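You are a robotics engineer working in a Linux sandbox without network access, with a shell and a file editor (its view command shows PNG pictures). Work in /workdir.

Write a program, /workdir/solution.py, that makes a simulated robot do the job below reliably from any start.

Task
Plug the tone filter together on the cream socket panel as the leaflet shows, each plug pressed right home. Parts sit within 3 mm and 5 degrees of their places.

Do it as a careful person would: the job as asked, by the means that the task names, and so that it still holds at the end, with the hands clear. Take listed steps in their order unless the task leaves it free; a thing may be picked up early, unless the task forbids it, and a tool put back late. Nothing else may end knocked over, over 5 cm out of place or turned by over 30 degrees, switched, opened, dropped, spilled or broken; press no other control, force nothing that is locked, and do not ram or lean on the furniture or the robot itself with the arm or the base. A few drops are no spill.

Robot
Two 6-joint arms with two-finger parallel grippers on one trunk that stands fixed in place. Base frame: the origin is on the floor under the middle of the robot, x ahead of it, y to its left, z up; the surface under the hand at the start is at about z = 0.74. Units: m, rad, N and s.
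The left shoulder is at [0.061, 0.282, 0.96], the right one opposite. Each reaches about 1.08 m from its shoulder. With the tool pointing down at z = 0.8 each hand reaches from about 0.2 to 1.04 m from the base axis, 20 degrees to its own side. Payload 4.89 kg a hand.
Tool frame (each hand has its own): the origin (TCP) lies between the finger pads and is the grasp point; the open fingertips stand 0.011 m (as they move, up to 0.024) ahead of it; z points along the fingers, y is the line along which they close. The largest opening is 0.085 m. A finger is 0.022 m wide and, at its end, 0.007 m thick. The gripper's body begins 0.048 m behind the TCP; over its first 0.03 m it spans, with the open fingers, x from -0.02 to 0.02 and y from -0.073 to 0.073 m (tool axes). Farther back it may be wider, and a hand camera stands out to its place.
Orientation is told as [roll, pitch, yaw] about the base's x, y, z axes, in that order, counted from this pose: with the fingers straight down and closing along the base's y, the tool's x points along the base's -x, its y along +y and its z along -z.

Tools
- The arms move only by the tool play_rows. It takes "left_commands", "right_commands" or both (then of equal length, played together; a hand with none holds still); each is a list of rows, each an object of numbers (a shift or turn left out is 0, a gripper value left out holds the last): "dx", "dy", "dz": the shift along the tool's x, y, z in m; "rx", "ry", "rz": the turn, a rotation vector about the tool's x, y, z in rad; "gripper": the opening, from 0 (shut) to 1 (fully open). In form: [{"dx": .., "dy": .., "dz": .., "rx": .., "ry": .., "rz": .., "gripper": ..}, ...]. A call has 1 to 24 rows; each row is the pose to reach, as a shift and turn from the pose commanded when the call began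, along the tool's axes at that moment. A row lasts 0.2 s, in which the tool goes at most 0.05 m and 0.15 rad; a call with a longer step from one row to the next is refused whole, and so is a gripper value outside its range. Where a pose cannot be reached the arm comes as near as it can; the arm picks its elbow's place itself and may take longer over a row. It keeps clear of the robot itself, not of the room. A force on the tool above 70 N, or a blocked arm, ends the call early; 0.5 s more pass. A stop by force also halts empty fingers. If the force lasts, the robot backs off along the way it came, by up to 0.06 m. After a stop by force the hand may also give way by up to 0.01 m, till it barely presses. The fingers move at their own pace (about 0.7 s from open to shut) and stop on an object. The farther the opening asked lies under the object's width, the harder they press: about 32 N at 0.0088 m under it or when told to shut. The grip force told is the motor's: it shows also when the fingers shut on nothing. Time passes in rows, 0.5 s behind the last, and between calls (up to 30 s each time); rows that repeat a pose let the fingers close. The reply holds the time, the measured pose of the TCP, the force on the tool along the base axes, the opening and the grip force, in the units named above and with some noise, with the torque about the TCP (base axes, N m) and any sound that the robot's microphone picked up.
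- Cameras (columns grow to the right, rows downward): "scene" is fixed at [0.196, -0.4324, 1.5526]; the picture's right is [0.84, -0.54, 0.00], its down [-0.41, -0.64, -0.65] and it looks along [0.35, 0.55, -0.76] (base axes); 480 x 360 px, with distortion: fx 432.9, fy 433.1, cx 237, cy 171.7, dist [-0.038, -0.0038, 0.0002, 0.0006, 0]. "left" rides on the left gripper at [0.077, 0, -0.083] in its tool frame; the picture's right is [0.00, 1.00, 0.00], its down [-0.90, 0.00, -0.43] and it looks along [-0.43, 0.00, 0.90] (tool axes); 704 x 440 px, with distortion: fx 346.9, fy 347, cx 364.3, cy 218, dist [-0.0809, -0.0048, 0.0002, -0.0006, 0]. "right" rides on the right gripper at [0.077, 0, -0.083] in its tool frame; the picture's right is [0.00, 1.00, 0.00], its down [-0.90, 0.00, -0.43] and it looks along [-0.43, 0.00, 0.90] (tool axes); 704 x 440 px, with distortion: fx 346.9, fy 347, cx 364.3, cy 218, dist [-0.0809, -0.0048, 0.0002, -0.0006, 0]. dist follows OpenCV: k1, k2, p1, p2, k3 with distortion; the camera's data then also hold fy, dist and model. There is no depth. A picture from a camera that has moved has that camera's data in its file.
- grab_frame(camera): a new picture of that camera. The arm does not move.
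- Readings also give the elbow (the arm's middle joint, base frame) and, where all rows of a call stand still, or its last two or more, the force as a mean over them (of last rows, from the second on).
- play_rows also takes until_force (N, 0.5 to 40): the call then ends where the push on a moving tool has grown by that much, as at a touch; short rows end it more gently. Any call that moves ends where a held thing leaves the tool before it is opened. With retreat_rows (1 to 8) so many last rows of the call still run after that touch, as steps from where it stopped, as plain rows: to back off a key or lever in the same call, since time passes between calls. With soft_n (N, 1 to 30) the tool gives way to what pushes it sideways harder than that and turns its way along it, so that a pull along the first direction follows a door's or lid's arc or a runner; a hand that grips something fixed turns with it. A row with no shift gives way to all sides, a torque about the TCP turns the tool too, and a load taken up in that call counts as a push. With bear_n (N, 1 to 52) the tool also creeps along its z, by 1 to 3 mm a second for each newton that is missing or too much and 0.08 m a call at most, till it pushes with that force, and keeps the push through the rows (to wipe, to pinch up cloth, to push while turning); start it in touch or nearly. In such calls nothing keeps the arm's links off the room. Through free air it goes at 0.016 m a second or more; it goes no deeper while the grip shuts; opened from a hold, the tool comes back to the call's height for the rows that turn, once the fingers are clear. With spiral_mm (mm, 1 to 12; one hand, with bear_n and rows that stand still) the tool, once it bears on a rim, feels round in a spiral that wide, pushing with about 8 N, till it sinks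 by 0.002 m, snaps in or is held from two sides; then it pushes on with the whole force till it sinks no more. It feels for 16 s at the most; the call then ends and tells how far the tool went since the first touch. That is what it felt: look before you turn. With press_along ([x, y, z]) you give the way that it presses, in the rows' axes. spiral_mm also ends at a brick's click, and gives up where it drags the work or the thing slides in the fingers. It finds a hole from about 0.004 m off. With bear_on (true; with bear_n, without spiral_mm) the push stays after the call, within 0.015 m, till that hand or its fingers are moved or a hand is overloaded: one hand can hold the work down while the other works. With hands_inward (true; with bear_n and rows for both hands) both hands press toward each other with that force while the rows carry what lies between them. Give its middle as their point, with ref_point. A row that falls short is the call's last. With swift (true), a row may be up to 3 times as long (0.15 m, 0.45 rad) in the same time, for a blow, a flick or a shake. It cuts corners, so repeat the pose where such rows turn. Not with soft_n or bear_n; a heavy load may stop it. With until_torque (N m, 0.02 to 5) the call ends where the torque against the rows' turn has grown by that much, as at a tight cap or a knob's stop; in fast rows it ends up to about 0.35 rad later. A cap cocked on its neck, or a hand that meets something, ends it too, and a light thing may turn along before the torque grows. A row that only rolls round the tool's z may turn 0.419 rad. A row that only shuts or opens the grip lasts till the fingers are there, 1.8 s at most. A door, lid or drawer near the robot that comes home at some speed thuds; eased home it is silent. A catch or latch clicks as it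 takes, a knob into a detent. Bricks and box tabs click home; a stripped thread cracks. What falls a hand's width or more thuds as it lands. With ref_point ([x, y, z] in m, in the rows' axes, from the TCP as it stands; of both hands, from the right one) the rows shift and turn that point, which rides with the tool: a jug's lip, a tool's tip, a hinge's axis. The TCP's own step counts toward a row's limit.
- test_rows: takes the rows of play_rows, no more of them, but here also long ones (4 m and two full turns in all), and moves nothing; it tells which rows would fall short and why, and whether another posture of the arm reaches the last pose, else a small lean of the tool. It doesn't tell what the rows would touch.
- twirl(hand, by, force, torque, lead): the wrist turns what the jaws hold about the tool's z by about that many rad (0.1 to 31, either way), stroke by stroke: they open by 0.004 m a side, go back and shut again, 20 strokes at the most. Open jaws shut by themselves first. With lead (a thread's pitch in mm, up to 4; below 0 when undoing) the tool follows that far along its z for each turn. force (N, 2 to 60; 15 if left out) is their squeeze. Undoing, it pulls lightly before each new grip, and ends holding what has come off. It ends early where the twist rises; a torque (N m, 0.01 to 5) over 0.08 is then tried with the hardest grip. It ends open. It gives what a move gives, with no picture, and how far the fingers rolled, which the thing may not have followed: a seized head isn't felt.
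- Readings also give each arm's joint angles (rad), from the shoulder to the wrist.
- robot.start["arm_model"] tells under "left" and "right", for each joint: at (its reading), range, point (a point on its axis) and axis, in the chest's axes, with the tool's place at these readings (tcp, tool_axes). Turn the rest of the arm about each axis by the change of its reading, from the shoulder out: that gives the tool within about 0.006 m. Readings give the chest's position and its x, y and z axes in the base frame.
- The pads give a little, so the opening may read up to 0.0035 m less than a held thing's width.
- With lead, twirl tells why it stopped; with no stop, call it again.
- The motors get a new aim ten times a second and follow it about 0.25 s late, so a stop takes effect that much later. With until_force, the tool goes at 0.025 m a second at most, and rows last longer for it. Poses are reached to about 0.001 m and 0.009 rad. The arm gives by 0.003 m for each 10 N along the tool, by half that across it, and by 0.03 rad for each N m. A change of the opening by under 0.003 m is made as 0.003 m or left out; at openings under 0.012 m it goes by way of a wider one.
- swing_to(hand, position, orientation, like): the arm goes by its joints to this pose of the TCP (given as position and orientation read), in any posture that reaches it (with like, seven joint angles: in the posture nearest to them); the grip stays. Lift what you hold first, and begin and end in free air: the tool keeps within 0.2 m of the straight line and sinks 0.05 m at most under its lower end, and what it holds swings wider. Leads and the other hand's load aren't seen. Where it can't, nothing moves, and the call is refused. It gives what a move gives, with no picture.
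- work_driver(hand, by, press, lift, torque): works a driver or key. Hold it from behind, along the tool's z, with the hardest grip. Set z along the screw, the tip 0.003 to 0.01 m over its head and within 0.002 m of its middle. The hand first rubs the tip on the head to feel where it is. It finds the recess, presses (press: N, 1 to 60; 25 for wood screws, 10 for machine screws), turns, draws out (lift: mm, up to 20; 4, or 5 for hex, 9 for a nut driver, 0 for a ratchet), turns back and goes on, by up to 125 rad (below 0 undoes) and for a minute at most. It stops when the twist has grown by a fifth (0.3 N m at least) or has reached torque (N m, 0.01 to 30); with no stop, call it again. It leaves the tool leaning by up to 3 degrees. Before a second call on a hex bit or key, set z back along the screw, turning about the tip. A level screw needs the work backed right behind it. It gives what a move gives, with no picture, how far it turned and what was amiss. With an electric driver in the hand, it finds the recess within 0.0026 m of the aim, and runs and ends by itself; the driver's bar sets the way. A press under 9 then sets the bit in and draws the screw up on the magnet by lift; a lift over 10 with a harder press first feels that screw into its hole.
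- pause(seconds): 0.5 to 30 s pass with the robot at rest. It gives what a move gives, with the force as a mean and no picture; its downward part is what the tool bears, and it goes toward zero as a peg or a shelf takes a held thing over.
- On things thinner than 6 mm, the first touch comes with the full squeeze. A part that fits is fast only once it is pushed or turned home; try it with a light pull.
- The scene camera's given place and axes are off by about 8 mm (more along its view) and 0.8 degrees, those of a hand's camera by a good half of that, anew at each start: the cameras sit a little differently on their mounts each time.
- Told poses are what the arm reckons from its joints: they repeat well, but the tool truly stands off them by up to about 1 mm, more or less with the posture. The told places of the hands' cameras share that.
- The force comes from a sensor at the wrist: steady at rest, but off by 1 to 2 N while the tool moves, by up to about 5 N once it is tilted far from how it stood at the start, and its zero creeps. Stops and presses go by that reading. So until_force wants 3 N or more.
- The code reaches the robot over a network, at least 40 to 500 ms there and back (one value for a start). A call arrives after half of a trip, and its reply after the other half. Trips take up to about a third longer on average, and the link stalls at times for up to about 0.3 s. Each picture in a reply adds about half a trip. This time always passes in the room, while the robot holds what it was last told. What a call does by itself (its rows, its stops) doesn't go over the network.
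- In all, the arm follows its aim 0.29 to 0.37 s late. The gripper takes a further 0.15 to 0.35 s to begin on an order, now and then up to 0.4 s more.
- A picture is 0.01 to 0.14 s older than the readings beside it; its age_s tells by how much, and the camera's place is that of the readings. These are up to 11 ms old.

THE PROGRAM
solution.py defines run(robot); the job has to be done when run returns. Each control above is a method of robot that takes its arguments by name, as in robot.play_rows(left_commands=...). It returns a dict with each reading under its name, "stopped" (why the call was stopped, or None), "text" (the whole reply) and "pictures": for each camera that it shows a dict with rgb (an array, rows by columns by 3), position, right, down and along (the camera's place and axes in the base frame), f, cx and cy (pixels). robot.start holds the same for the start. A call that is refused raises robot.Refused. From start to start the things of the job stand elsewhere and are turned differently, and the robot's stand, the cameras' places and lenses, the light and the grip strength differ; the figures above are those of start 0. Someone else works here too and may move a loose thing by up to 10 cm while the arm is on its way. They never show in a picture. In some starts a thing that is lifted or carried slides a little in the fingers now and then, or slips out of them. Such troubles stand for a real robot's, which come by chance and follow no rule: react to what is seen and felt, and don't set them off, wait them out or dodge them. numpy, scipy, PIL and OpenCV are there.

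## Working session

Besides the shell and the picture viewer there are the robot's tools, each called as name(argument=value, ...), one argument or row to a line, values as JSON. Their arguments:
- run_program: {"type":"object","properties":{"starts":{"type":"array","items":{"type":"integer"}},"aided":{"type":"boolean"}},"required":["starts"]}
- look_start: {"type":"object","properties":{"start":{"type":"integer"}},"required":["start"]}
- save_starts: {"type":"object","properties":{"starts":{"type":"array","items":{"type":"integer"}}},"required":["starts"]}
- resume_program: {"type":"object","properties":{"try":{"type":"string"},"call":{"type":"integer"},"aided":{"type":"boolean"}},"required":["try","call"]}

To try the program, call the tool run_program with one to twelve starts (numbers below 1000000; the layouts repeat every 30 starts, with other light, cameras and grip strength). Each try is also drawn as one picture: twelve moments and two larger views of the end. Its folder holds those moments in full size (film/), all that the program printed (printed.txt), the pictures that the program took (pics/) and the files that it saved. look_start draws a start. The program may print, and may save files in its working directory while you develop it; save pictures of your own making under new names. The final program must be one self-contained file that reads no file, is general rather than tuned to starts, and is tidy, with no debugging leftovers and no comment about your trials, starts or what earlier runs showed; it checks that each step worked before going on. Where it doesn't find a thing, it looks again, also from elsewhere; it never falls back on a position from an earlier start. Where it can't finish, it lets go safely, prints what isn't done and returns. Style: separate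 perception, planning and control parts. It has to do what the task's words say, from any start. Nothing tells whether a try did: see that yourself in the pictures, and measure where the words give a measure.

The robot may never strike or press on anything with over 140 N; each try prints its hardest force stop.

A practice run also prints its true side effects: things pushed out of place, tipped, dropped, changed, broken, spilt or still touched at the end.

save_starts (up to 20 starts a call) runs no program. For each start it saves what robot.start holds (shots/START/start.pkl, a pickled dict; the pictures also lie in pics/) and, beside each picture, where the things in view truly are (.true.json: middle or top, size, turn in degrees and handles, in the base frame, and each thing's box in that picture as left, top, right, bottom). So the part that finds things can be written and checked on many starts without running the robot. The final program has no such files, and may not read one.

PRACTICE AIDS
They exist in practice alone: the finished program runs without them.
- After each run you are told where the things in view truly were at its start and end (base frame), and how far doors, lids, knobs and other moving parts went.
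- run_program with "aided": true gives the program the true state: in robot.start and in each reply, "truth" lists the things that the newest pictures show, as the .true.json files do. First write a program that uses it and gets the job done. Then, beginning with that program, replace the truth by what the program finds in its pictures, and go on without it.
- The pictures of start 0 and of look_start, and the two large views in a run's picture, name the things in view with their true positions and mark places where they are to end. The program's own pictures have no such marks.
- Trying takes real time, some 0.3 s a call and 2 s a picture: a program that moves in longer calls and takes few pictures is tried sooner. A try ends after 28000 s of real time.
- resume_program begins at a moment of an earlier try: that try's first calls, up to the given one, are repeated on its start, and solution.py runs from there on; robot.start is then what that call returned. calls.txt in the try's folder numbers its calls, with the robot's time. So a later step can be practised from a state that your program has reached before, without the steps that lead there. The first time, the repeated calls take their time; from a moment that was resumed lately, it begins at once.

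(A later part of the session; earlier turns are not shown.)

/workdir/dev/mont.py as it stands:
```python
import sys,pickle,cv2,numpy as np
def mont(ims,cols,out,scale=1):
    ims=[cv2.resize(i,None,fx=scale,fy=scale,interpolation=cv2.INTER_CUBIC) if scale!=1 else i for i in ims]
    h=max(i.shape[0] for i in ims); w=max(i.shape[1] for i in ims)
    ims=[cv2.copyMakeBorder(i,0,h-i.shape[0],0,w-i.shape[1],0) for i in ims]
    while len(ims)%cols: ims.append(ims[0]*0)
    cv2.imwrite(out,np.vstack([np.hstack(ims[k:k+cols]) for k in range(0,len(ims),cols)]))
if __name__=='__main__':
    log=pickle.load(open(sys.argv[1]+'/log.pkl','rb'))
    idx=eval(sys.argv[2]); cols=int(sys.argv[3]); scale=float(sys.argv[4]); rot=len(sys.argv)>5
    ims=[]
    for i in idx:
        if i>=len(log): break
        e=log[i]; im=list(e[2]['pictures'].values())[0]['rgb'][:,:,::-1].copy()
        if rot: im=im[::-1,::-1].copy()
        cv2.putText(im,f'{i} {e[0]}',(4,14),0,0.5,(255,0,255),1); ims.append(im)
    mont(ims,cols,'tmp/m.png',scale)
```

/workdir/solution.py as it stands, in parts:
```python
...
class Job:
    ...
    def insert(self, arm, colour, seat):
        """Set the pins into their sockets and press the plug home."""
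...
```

run_program(
  starts=[30024,30055,30086,30117,30148,30179,45000,45031,45068,45100,45135,45176],
)

```text
start 30024: the program ran to its end; ended at 652 s after 328 calls; force stops 0; side effects: none; picture: runs/017_start30024/film.png
truly, at the start (base frame, m): red capacitor plug middle [0.582, 0.292, 0.748], turned -90.0 degrees; blue resistor plug middle [0.652, 0.293, 0.748], turned -47.0 degrees; black link plug middle [0.635, 0.167, 0.775], turned -90.0 degrees; yellow capacitor plug middle [0.573, 0.167, 0.775], turned -90.0 degrees; green resistor plug middle [0.764, 0.104, 0.748], turned 164.0 degrees; yellow capacitor plug middle [0.697, 0.229, 0.775], turned -90.0 degrees; blue resistor plug middle [0.649, -0.31, 0.748], turned -12.0 degrees; yellow capacitor plug middle [0.697, -0.177, 0.775], turned -90.0 degrees; yellow capacitor plug middle [0.697, -0.239, 0.775], turned -90.0 degrees; black link plug middle [0.635, -0.177, 0.775], turned -90.0 degrees; red capacitor plug middle [0.512, -0.157, 0.753], turned -4.0 degrees; green resistor plug middle [0.487, -0.291, 0.748], turned 111.0 degrees; cream socket panel middle [0.635, -0.005, 0.766], turned -90.0 degrees; plug-in kit board middle [0.635, -0.005, 0.755], turned -90.0 degrees; bulged capacitor middle [0.55, 0.41, 0.775], turned -90.0 degrees; small plywood block middle [0.55, 0.41, 0.749], turned -90.0 degrees
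truly, at the end (base frame, m): red capacitor plug middle [0.588, -0.043, 0.788], turned 0.0 degrees; blue resistor plug middle [0.645, -0.043, 0.788], turned 0.0 degrees; black link plug middle [0.588, 0.014, 0.788], turned 0.0 degrees; yellow capacitor plug middle [0.588, 0.071, 0.788], turned 0.0 degrees; green resistor plug middle [0.588, -0.1, 0.788], turned 0.0 degrees; yellow capacitor plug middle [0.645, 0.014, 0.788], turned 0.0 degrees; blue resistor plug middle [0.692, 0.023, 0.788], turned 90.0 degrees; yellow capacitor plug middle [0.645, -0.1, 0.788], turned 180.0 degrees; yellow capacitor plug middle [0.692, -0.09, 0.788], turned -90.0 degrees; black link plug middle [0.692, -0.033, 0.788], turned -90.0 degrees; red capacitor plug middle [0.692, 0.08, 0.788], turned 90.0 degrees; green resistor plug middle [0.645, 0.071, 0.788], turned 180.0 degrees; steel thumb nut middle [0.545, 0.533, 0.858], turned -90.0 degrees; bulged capacitor middle [0.55, 0.41, 0.775], turned -90.0 degrees; small plywood block middle [0.55, 0.41, 0.749], turned -90.0 degrees; yellow duster middle [0.595, -0.456, 0.758], its own corners [[0.642, -0.43, 0.741], [0.683, -0.507, 0.752], [0.507, -0.463, 0.741], [0.488, -0.383, 0.742]], 24% lying open
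All plugs are pressed home.

start 30055: the program ran to its end; ended at 477 s after 252 calls; force stops 0; side effects: none; picture: runs/017_start30055/film.png
truly, at the start (base frame, m): red capacitor plug middle [0.525, 0.362, 0.748], turned 147.0 degrees; blue resistor plug middle [0.639, 0.343, 0.748], turned 30.0 degrees; black link plug middle [0.635, 0.217, 0.775], turned -90.0 degrees; yellow capacitor plug middle [0.573, 0.217, 0.775], turned -90.0 degrees; green resistor plug middle [0.697, 0.217, 0.775], turned -90.0 degrees; yellow capacitor plug middle [0.697, 0.279, 0.775], turned -90.0 degrees; blue resistor plug middle [0.635, -0.189, 0.775], turned -90.0 degrees; yellow capacitor plug middle [0.697, -0.127, 0.775], turned -90.0 degrees; yellow capacitor plug middle [0.697, -0.189, 0.775], turned -90.0 degrees; black link plug middle [0.635, -0.127, 0.775], turned -90.0 degrees; red capacitor plug middle [0.479, -0.056, 0.748], turned -38.0 degrees; green resistor plug middle [0.573, -0.189, 0.775], turned -90.0 degrees; steel thumb nut middle [0.545, 0.583, 0.858], turned -90.0 degrees; bulged capacitor middle [0.55, 0.46, 0.775], turned -90.0 degrees; small plywood block middle [0.55, 0.46, 0.749], turned -90.0 degrees; green capacitor cover middle [0.545, 0.665, 0.821], turned -90.0 degrees
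truly, at the end (base frame, m): red capacitor plug middle [0.589, 0.007, 0.788], turned 0.0 degrees; blue resistor plug middle [0.693, 0.074, 0.788], turned 90.0 degrees; black link plug middle [0.589, 0.064, 0.788], turned 0.0 degrees; yellow capacitor plug middle [0.589, 0.121, 0.788], turned 0.0 degrees; green resistor plug middle [0.646, 0.121, 0.788], turned 0.0 degrees; yellow capacitor plug middle [0.646, 0.064, 0.788], turned 0.0 degrees; blue resistor plug middle [0.646, 0.007, 0.788], turned 180.0 degrees; yellow capacitor plug middle [0.646, -0.05, 0.788], turned 180.0 degrees; yellow capacitor plug middle [0.693, -0.04, 0.788], turned -90.0 degrees; black link plug middle [0.693, 0.017, 0.788], turned -90.0 degrees; red capacitor plug middle [0.693, 0.131, 0.788], turned 90.0 degrees; green resistor plug middle [0.589, -0.05, 0.788], turned 180.0 degrees; steel thumb nut middle [0.545, 0.583, 0.858], turned -90.0 degrees; bulged capacitor middle [0.55, 0.46, 0.775], turned -90.0 degrees; small plywood block middle [0.55, 0.46, 0.749], turned -90.0 degrees; yellow duster middle [0.595, -0.406, 0.758], its own corners [[0.642, -0.38, 0.741], [0.683, -0.457, 0.752], [0.507, -0.413, 0.741], [0.488, -0.333, 0.742]], 24% lying open
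All plugs are pressed home.

start 30086: the program ran to its end; ended at 718 s after 315 calls; force stops 0; side effects: none; picture: runs/017_start30086/film.png
truly, at the start (base frame, m): red capacitor plug middle [0.673, 0.279, 0.775], turned -90.0 degrees; blue resistor plug middle [0.735, 0.279, 0.775], turned -90.0 degrees; black link plug middle [0.735, 0.217, 0.775], turned -90.0 degrees; yellow capacitor plug middle [0.673, 0.217, 0.775], turned -90.0 degrees; green resistor plug middle [0.867, 0.139, 0.748], turned -167.0 degrees; yellow capacitor plug middle [0.797, 0.279, 0.775], turned -90.0 degrees; blue resistor plug middle [0.735, -0.189, 0.775], turned -90.0 degrees; yellow capacitor plug middle [0.797, -0.127, 0.775], turned -90.0 degrees; yellow capacitor plug middle [0.797, -0.189, 0.775], turned -90.0 degrees; black link plug middle [0.735, -0.127, 0.775], turned -90.0 degrees; red capacitor plug middle [0.594, -0.042, 0.748], turned 11.0 degrees; green resistor plug middle [0.614, -0.208, 0.753], turned -7.0 degrees; bulged capacitor middle [0.65, 0.46, 0.775], turned -90.0 degrees; small plywood block middle [0.65, 0.46, 0.749], turned -90.0 degrees; steel thumb nut middle [0.645, 0.583, 0.858], turned -90.0 degrees; cream socket panel middle [0.735, 0.045, 0.766], turned -90.0 degrees
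truly, at the end (base frame, m): red capacitor plug middle [0.792, 0.131, 0.788], turned -90.0 degrees; blue resistor plug middle [0.793, 0.074, 0.788], turned -90.0 degrees; black link plug middle [0.688, 0.064, 0.788], turned 0.0 degrees; yellow capacitor plug middle [0.688, 0.121, 0.788], turned 0.0 degrees; green resistor plug middle [0.689, -0.05, 0.788], turned 0.0 degrees; yellow capacitor plug middle [0.745, 0.064, 0.788], turned 0.0 degrees; blue resistor plug middle [0.745, 0.007, 0.788], turned 0.0 degrees; yellow capacitor plug middle [0.746, -0.05, 0.788], turned -180.0 degrees; yellow capacitor plug middle [0.793, -0.04, 0.788], turned -90.0 degrees; black link plug middle [0.793, 0.017, 0.788], turned -90.0 degrees; red capacitor plug middle [0.689, 0.007, 0.788], turned -180.0 degrees; green resistor plug middle [0.745, 0.121, 0.788], turned -180.0 degrees; steel thumb nut middle [0.645, 0.583, 0.858], turned -90.0 degrees; bulged capacitor middle [0.65, 0.46, 0.775], turned -90.0 degrees; small plywood block middle [0.65, 0.46, 0.749], turned -90.0 degrees; green capacitor cover middle [0.645, 0.665, 0.821], turned -90.0 degrees
middle row, place 3: the plug slipped out of the right hand; looking again.
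All plugs are pressed home.

start 30117: the program ran to its end; ended at 813 s after 371 calls; force stops 0; side effects: none; picture: runs/017_start30117/film.png
truly, at the start (base frame, m): red capacitor plug middle [0.505, 0.26, 0.748], turned -95.0 degrees; blue resistor plug middle [0.604, 0.252, 0.748], turned -95.0 degrees; black link plug middle [0.585, 0.117, 0.775], turned -90.0 degrees; yellow capacitor plug middle [0.523, 0.117, 0.775], turned -90.0 degrees; green resistor plug middle [0.711, 0.154, 0.748], turned 19.0 degrees; yellow capacitor plug middle [0.693, 0.222, 0.75], turned 142.0 degrees; blue resistor plug middle [0.585, -0.289, 0.775], turned -90.0 degrees; yellow capacitor plug middle [0.647, -0.227, 0.775], turned -90.0 degrees; yellow capacitor plug middle [0.647, -0.289, 0.775], turned -90.0 degrees; black link plug middle [0.585, -0.227, 0.775], turned -90.0 degrees; red capacitor plug middle [0.435, -0.161, 0.748], turned -57.0 degrees; green resistor plug middle [0.523, -0.289, 0.775], turned -90.0 degrees; cream socket panel middle [0.585, -0.055, 0.766], turned -90.0 degrees; bulged capacitor middle [0.5, 0.36, 0.775], turned -90.0 degrees; plug-in kit board middle [0.585, -0.055, 0.755], turned -90.0 degrees; small plywood block middle [0.5, 0.36, 0.749], turned -90.0 degrees
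truly, at the end (base frame, m): red capacitor plug middle [0.538, -0.093, 0.788], turned 0.0 degrees; blue resistor plug middle [0.595, -0.093, 0.788], turned 0.0 degrees; black link plug middle [0.538, -0.036, 0.788], turned 0.0 degrees; yellow capacitor plug middle [0.538, 0.021, 0.788], turned 0.0 degrees; green resistor plug middle [0.538, -0.15, 0.788], turned 0.0 degrees; yellow capacitor plug middle [0.643, -0.14, 0.788], turned 90.0 degrees; blue resistor plug middle [0.643, -0.026, 0.788], turned -90.0 degrees; yellow capacitor plug middle [0.595, -0.15, 0.788], turned 180.0 degrees; yellow capacitor plug middle [0.595, -0.036, 0.788], turned 180.0 degrees; black link plug middle [0.643, -0.083, 0.788], turned -90.0 degrees; red capacitor plug middle [0.643, 0.031, 0.788], turned -90.0 degrees; green resistor plug middle [0.595, 0.021, 0.788], turned 180.0 degrees; bulged capacitor middle [0.5, 0.36, 0.775], turned -90.0 degrees; small plywood block middle [0.5, 0.36, 0.749], turned -90.0 degrees; yellow duster middle [0.545, -0.506, 0.758], its own corners [[0.592, -0.48, 0.741], [0.633, -0.557, 0.752], [0.457, -0.513, 0.741], [0.438, -0.433, 0.742]], 24% lying open; green capacitor cover middle [0.495, 0.565, 0.821], turned -90.0 degrees
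back row, place 1: the plug slipped out of the left hand; looking again.
front row, place 4: the plug slipped out of the left hand; looking again.
All plugs are pressed home.

start 30148: the program ran to its end; ended at 538 s after 274 calls; force stops 0; side effects: none; picture: runs/017_start30148/film.png
truly, at the start (base frame, m): red capacitor plug middle [0.623, 0.267, 0.748], turned -66.0 degrees; blue resistor plug middle [0.747, 0.27, 0.748], turned -67.0 degrees; black link plug middle [0.735, 0.117, 0.775], turned -90.0 degrees; yellow capacitor plug middle [0.673, 0.117, 0.775], turned -90.0 degrees; green resistor plug middle [0.797, 0.117, 0.775], turned -90.0 degrees; yellow capacitor plug middle [0.849, 0.19, 0.75], turned 92.0 degrees; blue resistor plug middle [0.735, -0.289, 0.775], turned -90.0 degrees; yellow capacitor plug middle [0.797, -0.227, 0.775], turned -90.0 degrees; yellow capacitor plug middle [0.797, -0.289, 0.775], turned -90.0 degrees; black link plug middle [0.735, -0.227, 0.775], turned -90.0 degrees; red capacitor plug middle [0.581, -0.184, 0.748], turned -74.0 degrees; green resistor plug middle [0.616, -0.312, 0.753], turned -179.0 degrees; yellow duster middle [0.695, -0.506, 0.758], its own corners [[0.742, -0.479, 0.741], [0.783, -0.557, 0.752], [0.607, -0.513, 0.741], [0.588, -0.432, 0.742]], 24% lying open; bulged capacitor middle [0.65, 0.36, 0.775], turned -90.0 degrees; cream socket panel middle [0.735, -0.055, 0.766], turned -90.0 degrees; plug-in kit board middle [0.735, -0.055, 0.755], turned -90.0 degrees
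truly, at the end (base frame, m): red capacitor plug middle [0.688, -0.093, 0.788], turned 0.0 degrees; blue resistor plug middle [0.745, -0.093, 0.788], turned 0.0 degrees; black link plug middle [0.688, -0.036, 0.788], turned 0.0 degrees; yellow capacitor plug middle [0.688, 0.021, 0.788], turned 0.0 degrees; green resistor plug middle [0.745, 0.021, 0.788], turned 0.0 degrees; yellow capacitor plug middle [0.792, -0.14, 0.788], turned 90.0 degrees; blue resistor plug middle [0.793, -0.026, 0.788], turned -90.0 degrees; yellow capacitor plug middle [0.745, -0.15, 0.788], turned 180.0 degrees; yellow capacitor plug middle [0.745, -0.036, 0.788], turned 180.0 degrees; black link plug middle [0.792, -0.083, 0.788], turned -90.0 degrees; red capacitor plug middle [0.793, 0.031, 0.788], turned 90.0 degrees; green resistor plug middle [0.688, -0.15, 0.788], turned 180.0 degrees; bulged capacitor middle [0.65, 0.36, 0.775], turned -90.0 degrees; small plywood block middle [0.65, 0.36, 0.749], turned -90.0 degrees; green capacitor cover middle [0.645, 0.565, 0.821], turned -90.0 degrees; yellow duster middle [0.695, -0.506, 0.758], its own corners [[0.742, -0.479, 0.741], [0.783, -0.557, 0.752], [0.607, -0.513, 0.741], [0.588, -0.432, 0.742]], 24% lying open
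All plugs are pressed home.

start 30179: the program ran to its end; ended at 636 s after 283 calls; force stops 0; side effects: none; picture: runs/017_start30179/film.png
truly, at the start (base frame, m): red capacitor plug middle [0.597, 0.316, 0.748], turned 178.0 degrees; blue resistor plug middle [0.735, 0.279, 0.775], turned -90.0 degrees; black link plug middle [0.735, 0.217, 0.775], turned -90.0 degrees; yellow capacitor plug middle [0.673, 0.217, 0.775], turned -90.0 degrees; green resistor plug middle [0.797, 0.217, 0.775], turned -90.0 degrees; yellow capacitor plug middle [0.797, 0.279, 0.775], turned -90.0 degrees; blue resistor plug middle [0.745, -0.241, 0.75], turned -47.0 degrees; yellow capacitor plug middle [0.797, -0.127, 0.775], turned -90.0 degrees; yellow capacitor plug middle [0.814, -0.248, 0.748], turned 106.0 degrees; black link plug middle [0.735, -0.127, 0.775], turned -90.0 degrees; red capacitor plug middle [0.673, -0.127, 0.775], turned -90.0 degrees; green resistor plug middle [0.686, -0.259, 0.748], turned 170.0 degrees; bulged capacitor middle [0.65, 0.46, 0.775], turned -90.0 degrees; steel thumb nut middle [0.645, 0.583, 0.858], turned -90.0 degrees; small plywood block middle [0.65, 0.46, 0.749], turned -90.0 degrees; yellow duster middle [0.695, -0.406, 0.758], its own corners [[0.742, -0.38, 0.741], [0.783, -0.457, 0.752], [0.607, -0.413, 0.741], [0.588, -0.333, 0.742]], 24% lying open
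truly, at the end (base frame, m): red capacitor plug middle [0.689, 0.007, 0.788], turned 0.0 degrees; blue resistor plug middle [0.793, 0.073, 0.788], turned -90.0 degrees; black link plug middle [0.689, 0.064, 0.788], turned 0.0 degrees; yellow capacitor plug middle [0.793, -0.041, 0.788], turned -90.0 degrees; green resistor plug middle [0.689, -0.05, 0.788], turned 0.0 degrees; yellow capacitor plug middle [0.746, 0.064, 0.788], turned 0.0 degrees; blue resistor plug middle [0.746, 0.007, 0.788], turned -180.0 degrees; yellow capacitor plug middle [0.746, -0.05, 0.788], turned -180.0 degrees; yellow capacitor plug middle [0.689, 0.121, 0.788], turned -180.0 degrees; black link plug middle [0.793, 0.017, 0.788], turned -90.0 degrees; red capacitor plug middle [0.793, 0.131, 0.788], turned -90.0 degrees; green resistor plug middle [0.746, 0.121, 0.788], turned -180.0 degrees; steel thumb nut middle [0.645, 0.583, 0.858], turned -90.0 degrees; bulged capacitor middle [0.65, 0.46, 0.775], turned -90.0 degrees; small plywood block middle [0.65, 0.46, 0.749], turned -90.0 degrees; green capacitor cover middle [0.645, 0.665, 0.821], turned -90.0 degrees
All plugs are pressed home.

start 45000: the program ran to its end; ended at 553 s after 290 calls; force stops 0; side effects: none; picture: runs/017_start45000/film.png
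truly, at the start (base frame, m): red capacitor plug middle [0.473, 0.302, 0.748], turned -33.0 degrees; blue resistor plug middle [0.585, 0.229, 0.775], turned -90.0 degrees; black link plug middle [0.585, 0.167, 0.775], turned -90.0 degrees; yellow capacitor plug middle [0.523, 0.167, 0.775], turned -90.0 degrees; green resistor plug middle [0.706, 0.195, 0.753], turned -2.0 degrees; yellow capacitor plug middle [0.633, 0.3, 0.748], turned -22.0 degrees; blue resistor plug middle [0.585, -0.239, 0.775], turned -90.0 degrees; yellow capacitor plug middle [0.647, -0.177, 0.775], turned -90.0 degrees; yellow capacitor plug middle [0.647, -0.239, 0.775], turned -90.0 degrees; black link plug middle [0.585, -0.177, 0.775], turned -90.0 degrees; red capacitor plug middle [0.444, -0.151, 0.748], turned 95.0 degrees; green resistor plug middle [0.473, -0.257, 0.757], turned 91.0 degrees; yellow duster middle [0.545, -0.456, 0.758], its own corners [[0.592, -0.429, 0.741], [0.633, -0.507, 0.752], [0.457, -0.463, 0.741], [0.438, -0.382, 0.742]], 24% lying open; steel thumb nut middle [0.495, 0.533, 0.858], turned -90.0 degrees; bulged capacitor middle [0.5, 0.41, 0.775], turned -90.0 degrees; small plywood block middle [0.5, 0.41, 0.749], turned -90.0 degrees
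truly, at the end (base frame, m): red capacitor plug middle [0.538, -0.043, 0.788], turned 0.0 degrees; blue resistor plug middle [0.642, 0.024, 0.788], turned -90.0 degrees; black link plug middle [0.538, 0.014, 0.788], turned 0.0 degrees; yellow capacitor plug middle [0.538, 0.071, 0.788], turned 0.0 degrees; green resistor plug middle [0.538, -0.1, 0.788], turned 0.0 degrees; yellow capacitor plug middle [0.642, -0.09, 0.788], turned 90.0 degrees; blue resistor plug middle [0.595, -0.043, 0.788], turned 180.0 degrees; yellow capacitor plug middle [0.595, 0.014, 0.788], turned 180.0 degrees; yellow capacitor plug middle [0.595, -0.1, 0.788], turned 180.0 degrees; black link plug middle [0.642, -0.033, 0.788], turned -90.0 degrees; red capacitor plug middle [0.642, 0.081, 0.788], turned 90.0 degrees; green resistor plug middle [0.595, 0.071, 0.788], turned 180.0 degrees; steel thumb nut middle [0.495, 0.533, 0.858], turned -90.0 degrees; bulged capacitor middle [0.5, 0.41, 0.775], turned -90.0 degrees; small plywood block middle [0.5, 0.41, 0.749], turned -90.0 degrees; yellow duster middle [0.545, -0.456, 0.758], its own corners [[0.592, -0.429, 0.741], [0.633, -0.507, 0.752], [0.457, -0.463, 0.741], [0.438, -0.382, 0.742]], 24% lying open
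All plugs are pressed home.

start 45031: the program ran to its end; ended at 757 s after 333 calls; force stops 0; side effects: none; picture: runs/017_start45031/film.png
truly, at the start (base frame, m): red capacitor plug middle [0.569, 0.239, 0.75], turned -89.0 degrees; blue resistor plug middle [0.711, 0.28, 0.753], turned -90.0 degrees; black link plug middle [0.685, 0.167, 0.775], turned -90.0 degrees; yellow capacitor plug middle [0.623, 0.167, 0.775], turned -90.0 degrees; green resistor plug middle [0.822, 0.191, 0.748], turned 93.0 degrees; yellow capacitor plug middle [0.747, 0.229, 0.775], turned -90.0 degrees; blue resistor plug middle [0.717, -0.3, 0.748], turned -114.0 degrees; yellow capacitor plug middle [0.747, -0.177, 0.775], turned -90.0 degrees; yellow capacitor plug middle [0.747, -0.239, 0.775], turned -90.0 degrees; black link plug middle [0.685, -0.177, 0.775], turned -90.0 degrees; red capacitor plug middle [0.548, -0.164, 0.748], turned 83.0 degrees; green resistor plug middle [0.651, -0.312, 0.748], turned 141.0 degrees; yellow duster middle [0.645, -0.456, 0.758], its own corners [[0.692, -0.43, 0.741], [0.733, -0.507, 0.752], [0.557, -0.463, 0.741], [0.538, -0.383, 0.742]], 24% lying open; bulged capacitor middle [0.6, 0.41, 0.775], turned -90.0 degrees; steel thumb nut middle [0.595, 0.533, 0.858], turned -90.0 degrees; small plywood block middle [0.6, 0.41, 0.749], turned -90.0 degrees
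truly, at the end (base frame, m): red capacitor plug middle [0.638, -0.043, 0.788], turned 0.0 degrees; blue resistor plug middle [0.695, -0.043, 0.788], turned 0.0 degrees; black link plug middle [0.638, 0.014, 0.788], turned 0.0 degrees; yellow capacitor plug middle [0.638, 0.071, 0.788], turned 0.0 degrees; green resistor plug middle [0.638, -0.1, 0.788], turned 0.0 degrees; yellow capacitor plug middle [0.695, 0.014, 0.788], turned 0.0 degrees; blue resistor plug middle [0.742, 0.024, 0.788], turned 90.0 degrees; yellow capacitor plug middle [0.742, -0.09, 0.788], turned -90.0 degrees; yellow capacitor plug middle [0.695, -0.1, 0.788], turned -180.0 degrees; black link plug middle [0.742, -0.033, 0.788], turned -90.0 degrees; red capacitor plug middle [0.742, 0.081, 0.788], turned 90.0 degrees; green resistor plug middle [0.695, 0.071, 0.788], turned -180.0 degrees; steel thumb nut middle [0.595, 0.533, 0.858], turned -90.0 degrees; bulged capacitor middle [0.6, 0.41, 0.775], turned -90.0 degrees; small plywood block middle [0.6, 0.41, 0.749], turned -90.0 degrees; yellow duster middle [0.645, -0.456, 0.758], its own corners [[0.692, -0.43, 0.741], [0.733, -0.507, 0.752], [0.557, -0.463, 0.741], [0.538, -0.383, 0.742]], 24% lying open
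All plugs are pressed home.

start 45068: the program ran to its end; ended at 823 s after 371 calls; force stops 0; side effects: none; picture: runs/017_start45068/film.png
truly, at the start (base frame, m): red capacitor plug middle [0.579, 0.282, 0.752], turned -112.0 degrees; blue resistor plug middle [0.671, 0.289, 0.748], turned 68.0 degrees; black link plug middle [0.635, 0.167, 0.775], turned -90.0 degrees; yellow capacitor plug middle [0.573, 0.167, 0.775], turned -90.0 degrees; green resistor plug middle [0.796, 0.141, 0.748], turned -162.0 degrees; yellow capacitor plug middle [0.757, 0.294, 0.748], turned -16.0 degrees; blue resistor plug middle [0.627, -0.314, 0.748], turned -163.0 degrees; yellow capacitor plug middle [0.697, -0.177, 0.775], turned -90.0 degrees; yellow capacitor plug middle [0.697, -0.239, 0.775], turned -90.0 degrees; black link plug middle [0.635, -0.177, 0.775], turned -90.0 degrees; red capacitor plug middle [0.496, -0.137, 0.748], turned 156.0 degrees; green resistor plug middle [0.495, -0.25, 0.748], turned 74.0 degrees; bulged capacitor middle [0.55, 0.41, 0.775], turned -90.0 degrees; small plywood block middle [0.55, 0.41, 0.749], turned -90.0 degrees; steel thumb nut middle [0.545, 0.533, 0.858], turned -90.0 degrees; cream socket panel middle [0.635, -0.005, 0.766], turned -90.0 degrees
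truly, at the end (base frame, m): red capacitor plug middle [0.589, -0.043, 0.788], turned 0.0 degrees; blue resistor plug middle [0.646, -0.043, 0.788], turned 0.0 degrees; black link plug middle [0.589, 0.014, 0.788], turned 0.0 degrees; yellow capacitor plug middle [0.589, 0.071, 0.788], turned 0.0 degrees; green resistor plug middle [0.589, -0.1, 0.788], turned 0.0 degrees; yellow capacitor plug middle [0.693, -0.09, 0.788], turned 90.0 degrees; blue resistor plug middle [0.693, 0.023, 0.788], turned -90.0 degrees; yellow capacitor plug middle [0.646, 0.014, 0.788], turned -180.0 degrees; yellow capacitor plug middle [0.646, -0.1, 0.788], turned -180.0 degrees; black link plug middle [0.693, -0.033, 0.788], turned -90.0 degrees; red capacitor plug middle [0.693, 0.08, 0.788], turned 90.0 degrees; green resistor plug middle [0.646, 0.071, 0.788], turned -180.0 degrees; steel thumb nut middle [0.545, 0.533, 0.858], turned -90.0 degrees; bulged capacitor middle [0.55, 0.41, 0.775], turned -90.0 degrees; small plywood block middle [0.55, 0.41, 0.749], turned -90.0 degrees; yellow duster middle [0.595, -0.456, 0.758], its own corners [[0.642, -0.43, 0.741], [0.683, -0.507, 0.752], [0.507, -0.463, 0.741], [0.488, -0.383, 0.742]], 24% lying open
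middle row, place 1: the plug slipped out of the right hand; looking again.
All plugs are pressed home.

start 45100: the program ran to its end; ended at 738 s after 377 calls; force stops 0; side effects: none; picture: runs/017_start45100/film.png
truly, at the start (base frame, m): red capacitor plug middle [0.44, 0.299, 0.748], turned 54.0 degrees; blue resistor plug middle [0.601, 0.348, 0.748], turned -39.0 degrees; black link plug middle [0.585, 0.217, 0.775], turned -90.0 degrees; yellow capacitor plug middle [0.523, 0.217, 0.775], turned -90.0 degrees; green resistor plug middle [0.647, 0.217, 0.775], turned -90.0 degrees; yellow capacitor plug middle [0.647, 0.279, 0.775], turned -90.0 degrees; blue resistor plug middle [0.585, -0.25, 0.748], turned -177.0 degrees; yellow capacitor plug middle [0.647, -0.127, 0.775], turned -90.0 degrees; yellow capacitor plug middle [0.627, -0.247, 0.748], turned 81.0 degrees; black link plug middle [0.585, -0.127, 0.775], turned -90.0 degrees; red capacitor plug middle [0.452, -0.116, 0.748], turned -21.0 degrees; green resistor plug middle [0.513, -0.244, 0.748], turned -76.0 degrees; steel thumb nut middle [0.495, 0.583, 0.858], turned -90.0 degrees; bulged capacitor middle [0.5, 0.46, 0.775], turned -90.0 degrees; yellow duster middle [0.545, -0.406, 0.758], its own corners [[0.592, -0.38, 0.741], [0.633, -0.457, 0.752], [0.457, -0.413, 0.741], [0.438, -0.333, 0.742]], 24% lying open; small plywood block middle [0.5, 0.46, 0.749], turned -90.0 degrees
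truly, at the end (base frame, m): red capacitor plug middle [0.539, 0.007, 0.788], turned 0.0 degrees; blue resistor plug middle [0.643, 0.073, 0.788], turned 90.0 degrees; black link plug middle [0.539, 0.064, 0.788], turned 0.0 degrees; yellow capacitor plug middle [0.643, -0.041, 0.788], turned -90.0 degrees; green resistor plug middle [0.595, 0.121, 0.788], turned 0.0 degrees; yellow capacitor plug middle [0.596, 0.064, 0.788], turned 0.0 degrees; blue resistor plug middle [0.596, 0.007, 0.788], turned -180.0 degrees; yellow capacitor plug middle [0.596, -0.05, 0.788], turned -180.0 degrees; yellow capacitor plug middle [0.538, 0.121, 0.788], turned -180.0 degrees; black link plug middle [0.643, 0.017, 0.788], turned -90.0 degrees; red capacitor plug middle [0.643, 0.13, 0.788], turned 90.0 degrees; green resistor plug middle [0.539, -0.05, 0.788], turned 0.0 degrees; steel thumb nut middle [0.495, 0.583, 0.858], turned -90.0 degrees; bulged capacitor middle [0.5, 0.46, 0.775], turned -90.0 degrees; small plywood block middle [0.5, 0.46, 0.749], turned -90.0 degrees; yellow duster middle [0.545, -0.406, 0.758], its own corners [[0.592, -0.38, 0.741], [0.633, -0.457, 0.752], [0.457, -0.413, 0.741], [0.438, -0.333, 0.742]], 24% lying open
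front row, place 4: the left hand did not close on the plug; looking again.
All plugs are pressed home.

start 45135: the program ran to its end; ended at 589 s after 296 calls; force stops 0; side effects: none; picture: runs/017_start45135/film.png
truly, at the start (base frame, m): red capacitor plug middle [0.523, 0.279, 0.775], turned -90.0 degrees; blue resistor plug middle [0.573, 0.344, 0.748], turned 96.0 degrees; black link plug middle [0.585, 0.217, 0.775], turned -90.0 degrees; yellow capacitor plug middle [0.523, 0.217, 0.775], turned -90.0 degrees; green resistor plug middle [0.736, 0.217, 0.748], turned -74.0 degrees; yellow capacitor plug middle [0.647, 0.279, 0.775], turned -90.0 degrees; blue resistor plug middle [0.562, -0.256, 0.748], turned -142.0 degrees; yellow capacitor plug middle [0.647, -0.127, 0.775], turned -90.0 degrees; yellow capacitor plug middle [0.647, -0.189, 0.775], turned -90.0 degrees; black link plug middle [0.585, -0.127, 0.775], turned -90.0 degrees; red capacitor plug middle [0.451, -0.086, 0.748], turned -46.0 degrees; green resistor plug middle [0.49, -0.253, 0.761], turned 9.0 degrees; bulged capacitor middle [0.5, 0.46, 0.775], turned -90.0 degrees; small plywood block middle [0.5, 0.46, 0.749], turned -90.0 degrees; cream socket panel middle [0.585, 0.045, 0.766], turned -90.0 degrees; plug-in kit board middle [0.585, 0.045, 0.755], turned -90.0 degrees
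truly, at the end (base frame, m): red capacitor plug middle [0.643, 0.13, 0.788], turned -90.0 degrees; blue resistor plug middle [0.595, 0.007, 0.788], turned 0.0 degrees; black link plug middle [0.539, 0.064, 0.788], turned 0.0 degrees; yellow capacitor plug middle [0.539, 0.121, 0.788], turned 0.0 degrees; green resistor plug middle [0.538, -0.05, 0.788], turned 0.0 degrees; yellow capacitor plug middle [0.596, 0.064, 0.788], turned 0.0 degrees; blue resistor plug middle [0.643, 0.073, 0.788], turned 90.0 degrees; yellow capacitor plug middle [0.595, -0.05, 0.788], turned 180.0 degrees; yellow capacitor plug middle [0.643, -0.04, 0.788], turned -90.0 degrees; black link plug middle [0.643, 0.017, 0.788], turned -90.0 degrees; red capacitor plug middle [0.539, 0.007, 0.788], turned 180.0 degrees; green resistor plug middle [0.596, 0.121, 0.788], turned 0.0 degrees; steel thumb nut middle [0.495, 0.583, 0.858], turned -90.0 degrees; bulged capacitor middle [0.5, 0.46, 0.775], turned -90.0 degrees; small plywood block middle [0.5, 0.46, 0.749], turned -90.0 degrees; yellow duster middle [0.545, -0.406, 0.758], its own corners [[0.592, -0.38, 0.741], [0.633, -0.457, 0.752], [0.457, -0.413, 0.741], [0.438, -0.333, 0.742]], 24% lying open
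All plugs are pressed home.

start 45176: the program ran to its end; ended at 567 s after 279 calls; force stops 0; side effects: none; picture: runs/017_start45176/film.png
truly, at the start (base frame, m): red capacitor plug middle [0.673, 0.279, 0.775], turned -90.0 degrees; blue resistor plug middle [0.735, 0.279, 0.775], turned -90.0 degrees; black link plug middle [0.735, 0.217, 0.775], turned -90.0 degrees; yellow capacitor plug middle [0.673, 0.217, 0.775], turned -90.0 degrees; green resistor plug middle [0.867, 0.139, 0.748], turned -166.0 degrees; yellow capacitor plug middle [0.797, 0.279, 0.775], turned -90.0 degrees; blue resistor plug middle [0.735, -0.189, 0.775], turned -90.0 degrees; yellow capacitor plug middle [0.797, -0.127, 0.775], turned -90.0 degrees; yellow capacitor plug middle [0.797, -0.189, 0.775], turned -90.0 degrees; black link plug middle [0.735, -0.127, 0.775], turned -90.0 degrees; red capacitor plug middle [0.594, -0.042, 0.748], turned 11.0 degrees; green resistor plug middle [0.614, -0.208, 0.753], turned -7.0 degrees; bulged capacitor middle [0.65, 0.46, 0.775], turned -90.0 degrees; small plywood block middle [0.65, 0.46, 0.749], turned -90.0 degrees; cream socket panel middle [0.735, 0.045, 0.766], turned -90.0 degrees; steel thumb nut middle [0.645, 0.583, 0.858], turned -90.0 degrees
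truly, at the end (base frame, m): red capacitor plug middle [0.793, 0.131, 0.788], turned -90.0 degrees; blue resistor plug middle [0.792, 0.074, 0.788], turned -90.0 degrees; black link plug middle [0.688, 0.064, 0.788], turned 0.0 degrees; yellow capacitor plug middle [0.688, 0.121, 0.788], turned 0.0 degrees; green resistor plug middle [0.688, -0.05, 0.788], turned 0.0 degrees; yellow capacitor plug middle [0.745, 0.064, 0.788], turned 0.0 degrees; blue resistor plug middle [0.745, 0.007, 0.788], turned 180.0 degrees; yellow capacitor plug middle [0.792, -0.04, 0.788], turned -90.0 degrees; yellow capacitor plug middle [0.745, -0.05, 0.788], turned 180.0 degrees; black link plug middle [0.792, 0.017, 0.788], turned -90.0 degrees; red capacitor plug middle [0.688, 0.007, 0.788], turned 180.0 degrees; green resistor plug middle [0.745, 0.121, 0.788], turned 180.0 degrees; steel thumb nut middle [0.645, 0.583, 0.858], turned -90.0 degrees; bulged capacitor middle [0.65, 0.46, 0.775], turned -90.0 degrees; small plywood block middle [0.65, 0.46, 0.749], turned -90.0 degrees; green capacitor cover middle [0.645, 0.665, 0.821], turned -90.0 degrees
All plugs are pressed home.
```

```bash
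cd /workdir && cmp solution.py runs/017_start45176/solution.py && echo same; ls runs/017_start45176/film; for k in "slipped out" "not where it was" "did not close" "All plugs are pressed home"; do echo "$k: $(cat runs/01[567]_*/printed.txt | grep -c "$k") lines in $(grep -l "$k" runs/01[567]_*/printed.txt | wc -l) tries"; done; cat runs/01[567]_*/printed.txt | grep -vE "slipped out|not where it was|did not close|All plugs"; python3 - <<'E'
import sys,cv2,glob; sys.path.insert(0,'dev')
from mont import mont
ims=[]
for r in sorted(glob.glob('runs/01[567]_*')):
    f=cv2.imread(r+'/film.png'); im=f[400:600,987:1253].copy(); im=im[20:170,20:220]
    im=cv2.resize(im,None,fx=1.25,fy=1.25,interpolation=cv2.INTER_CUBIC); cv2.putText(im,r.split('start')[1],(3,14),0,0.5,(255,0,255),1); ims.append(im)
mont(ims,6,'tmp/ends.png')
E
grep -n -B14 -A2 pause runs/017_start45100/calls.txt | tail -19 | tr '\n' ';'; ls runs/017_start45100/pics/*.png | tail -32 | xargs -n1 basename | tr '\n' ' '
```

```text
same
00_0s.png
01_25s.png
02_51s.png
03_81s.png
04_104s.png
05_133s.png
06_179s.png
07_224s.png
08_280s.png
09_350s.png
10_437s.png
11_567s.png
slipped out: 11 lines in 7 tries
not where it was: 4 lines in 4 tries
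did not close: 2 lines in 2 tries
All plugs are pressed home: 36 lines in 36 tries
308-308 612.0 s play_rows;309-309 613.7 s play_rows;310-310 615.0 s play_rows;311-311 618.5 s play_rows;312-312 621.4 s play_rows;313-313 621.5 s grab_frame;314-314 623.7 s play_rows;315-315 623.8 s grab_frame;316-316 625.8 s play_rows;317-317 625.9 s grab_frame;318-318 634.6 s play_rows;319-319 634.7 s grab_frame;320-320 637.7 s play_rows;321-321 639.3 s play_rows;322:322 640.5 s pause;323-323 642.3 s play_rows;324-324 643.2 s play_rows;303_left.png 311_left.png 313_left.png 315_left.png 317_left.png 323_left.png 332_right.png 339_right.png 341_right.png 343_right.png 346_right.png 356_left.png 358_left.png 360_left.png 363_left.png 371_left.png 373_left.png 375_left.png 377_left.png 379_left.png 382_right.png 385_right.png 387_right.png 389_right.png 392_left.png 394_left.png 396_left.png 398_left.png 405_left.png 413_right.png 415_right.png 422_right.png 
```

View /workdir/tmp/ends.png

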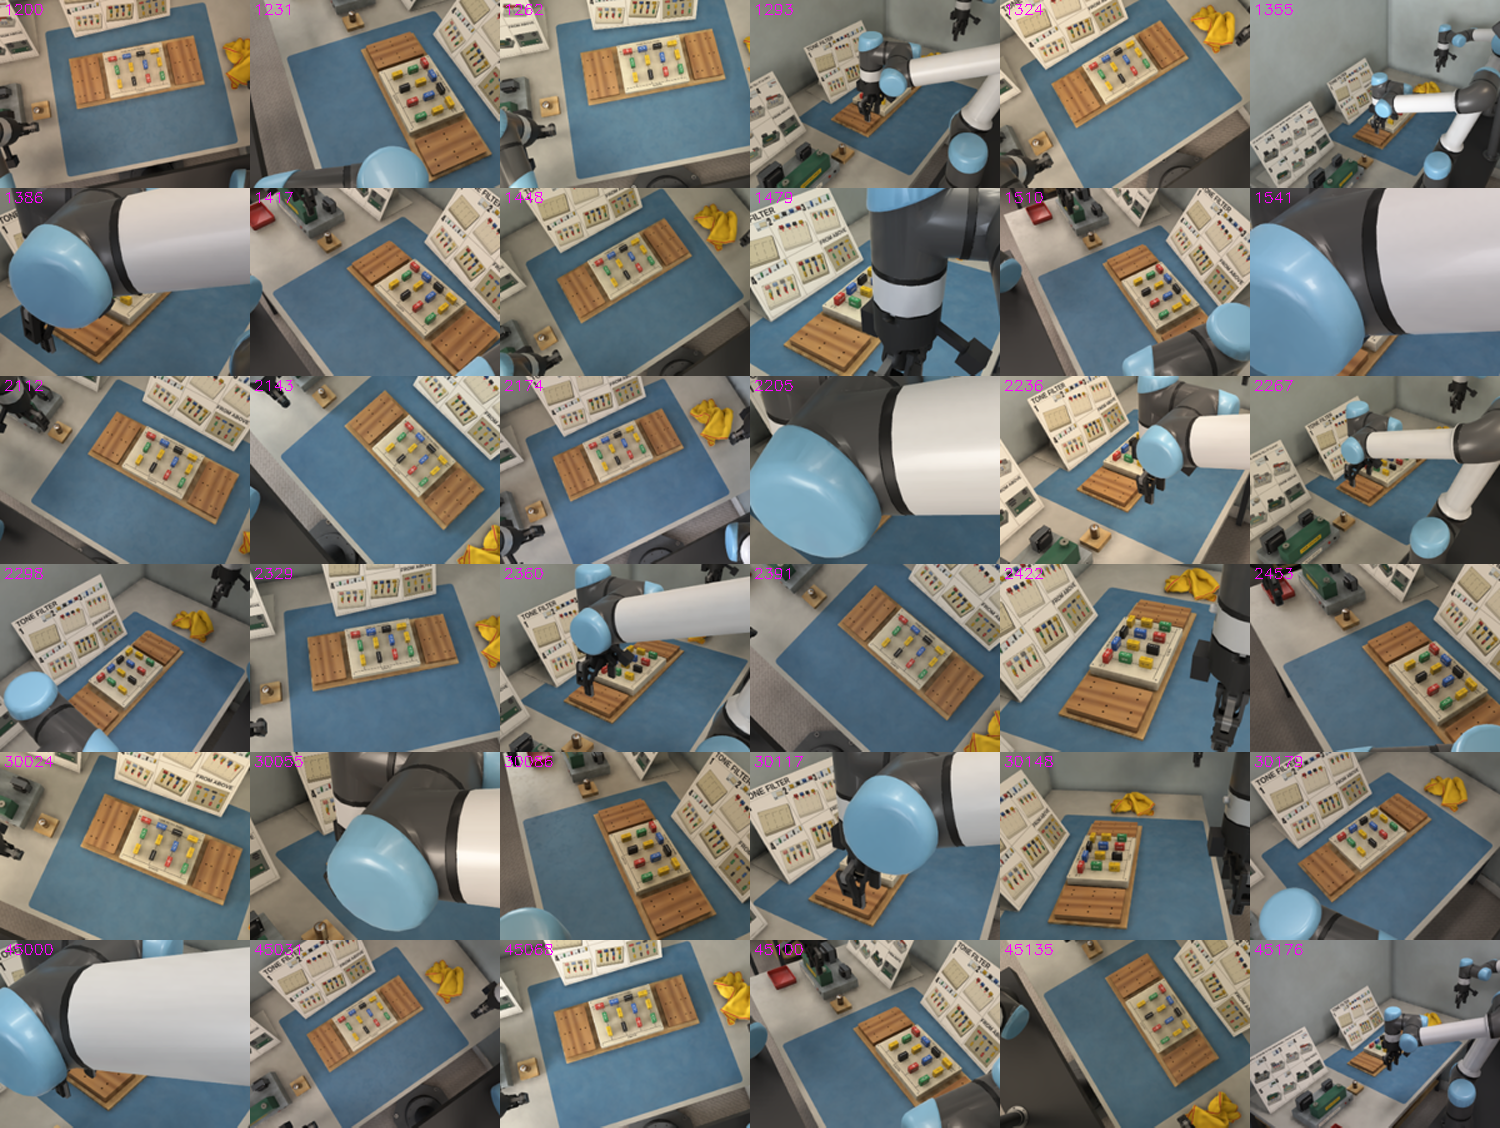

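```bash
cd /workdir && python3 - <<'E'
import sys,cv2; sys.path.insert(0,'dev')
from mont import mont
ims=[]
for n in ('356','360','363','375','377','392','396','398'):
    im=cv2.imread(f'runs/017_start45100/pics/{n}_left.png')[::-1,::-1].copy(); cv2.putText(im,n,(4,18),0,0.6,(255,0,255),2); ims.append(im)
mont(ims,2,'tmp/m.png',0.8)
E
```

```text
(no output)
```

View /workdir/tmp/m.png

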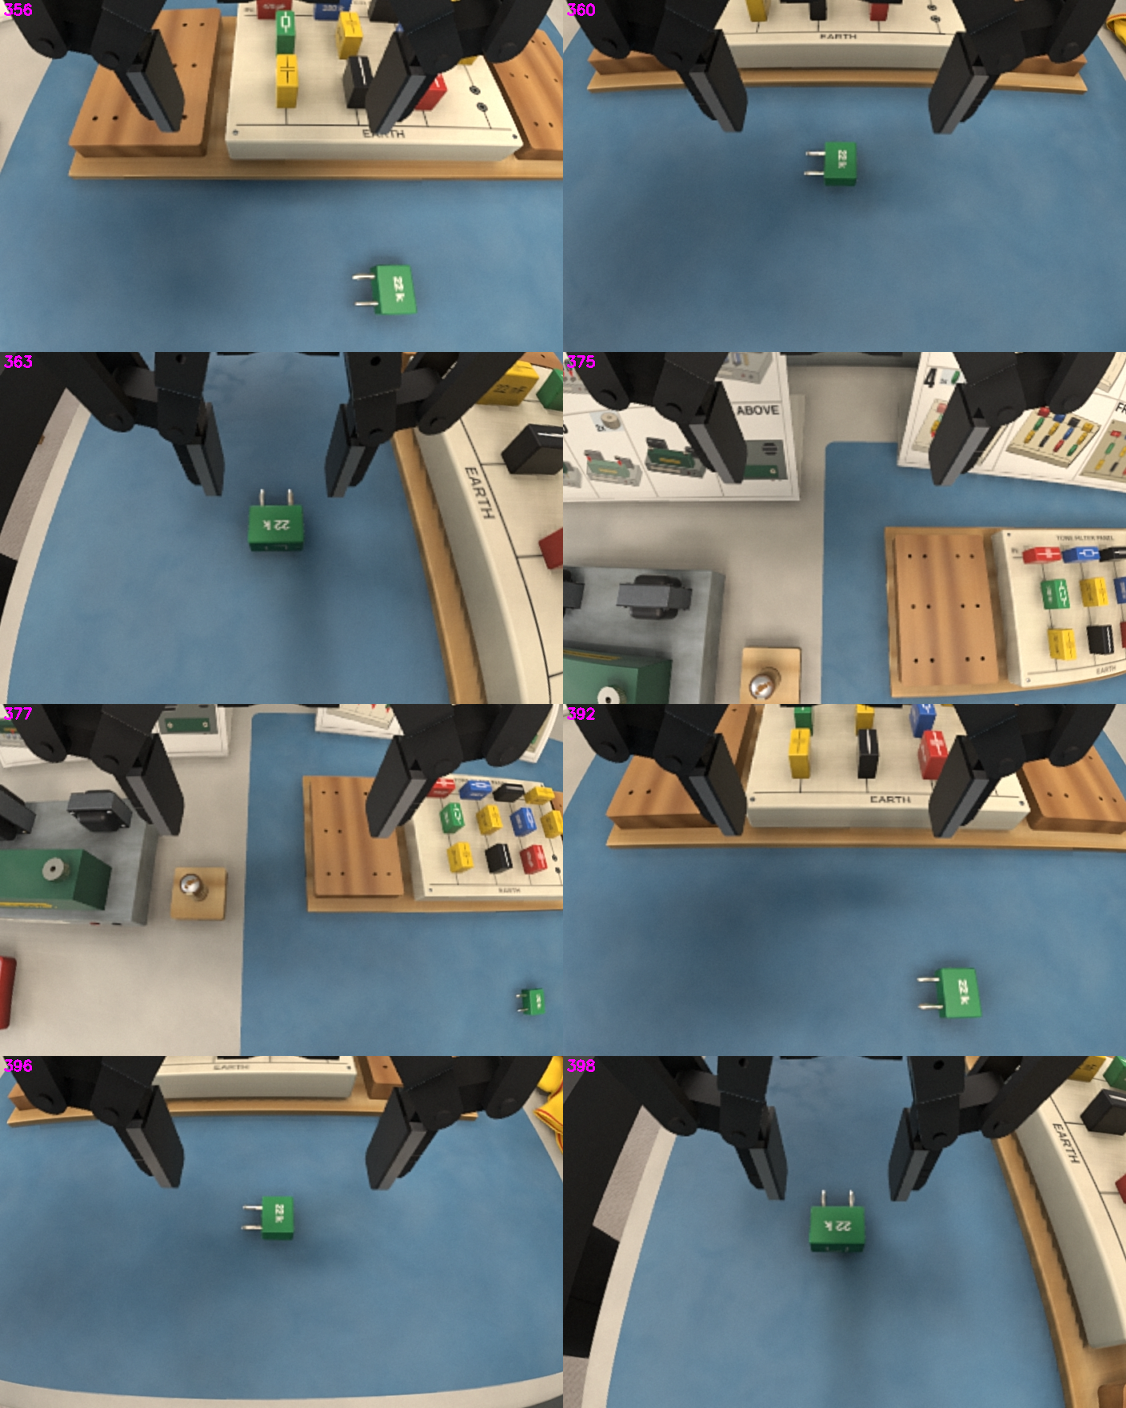

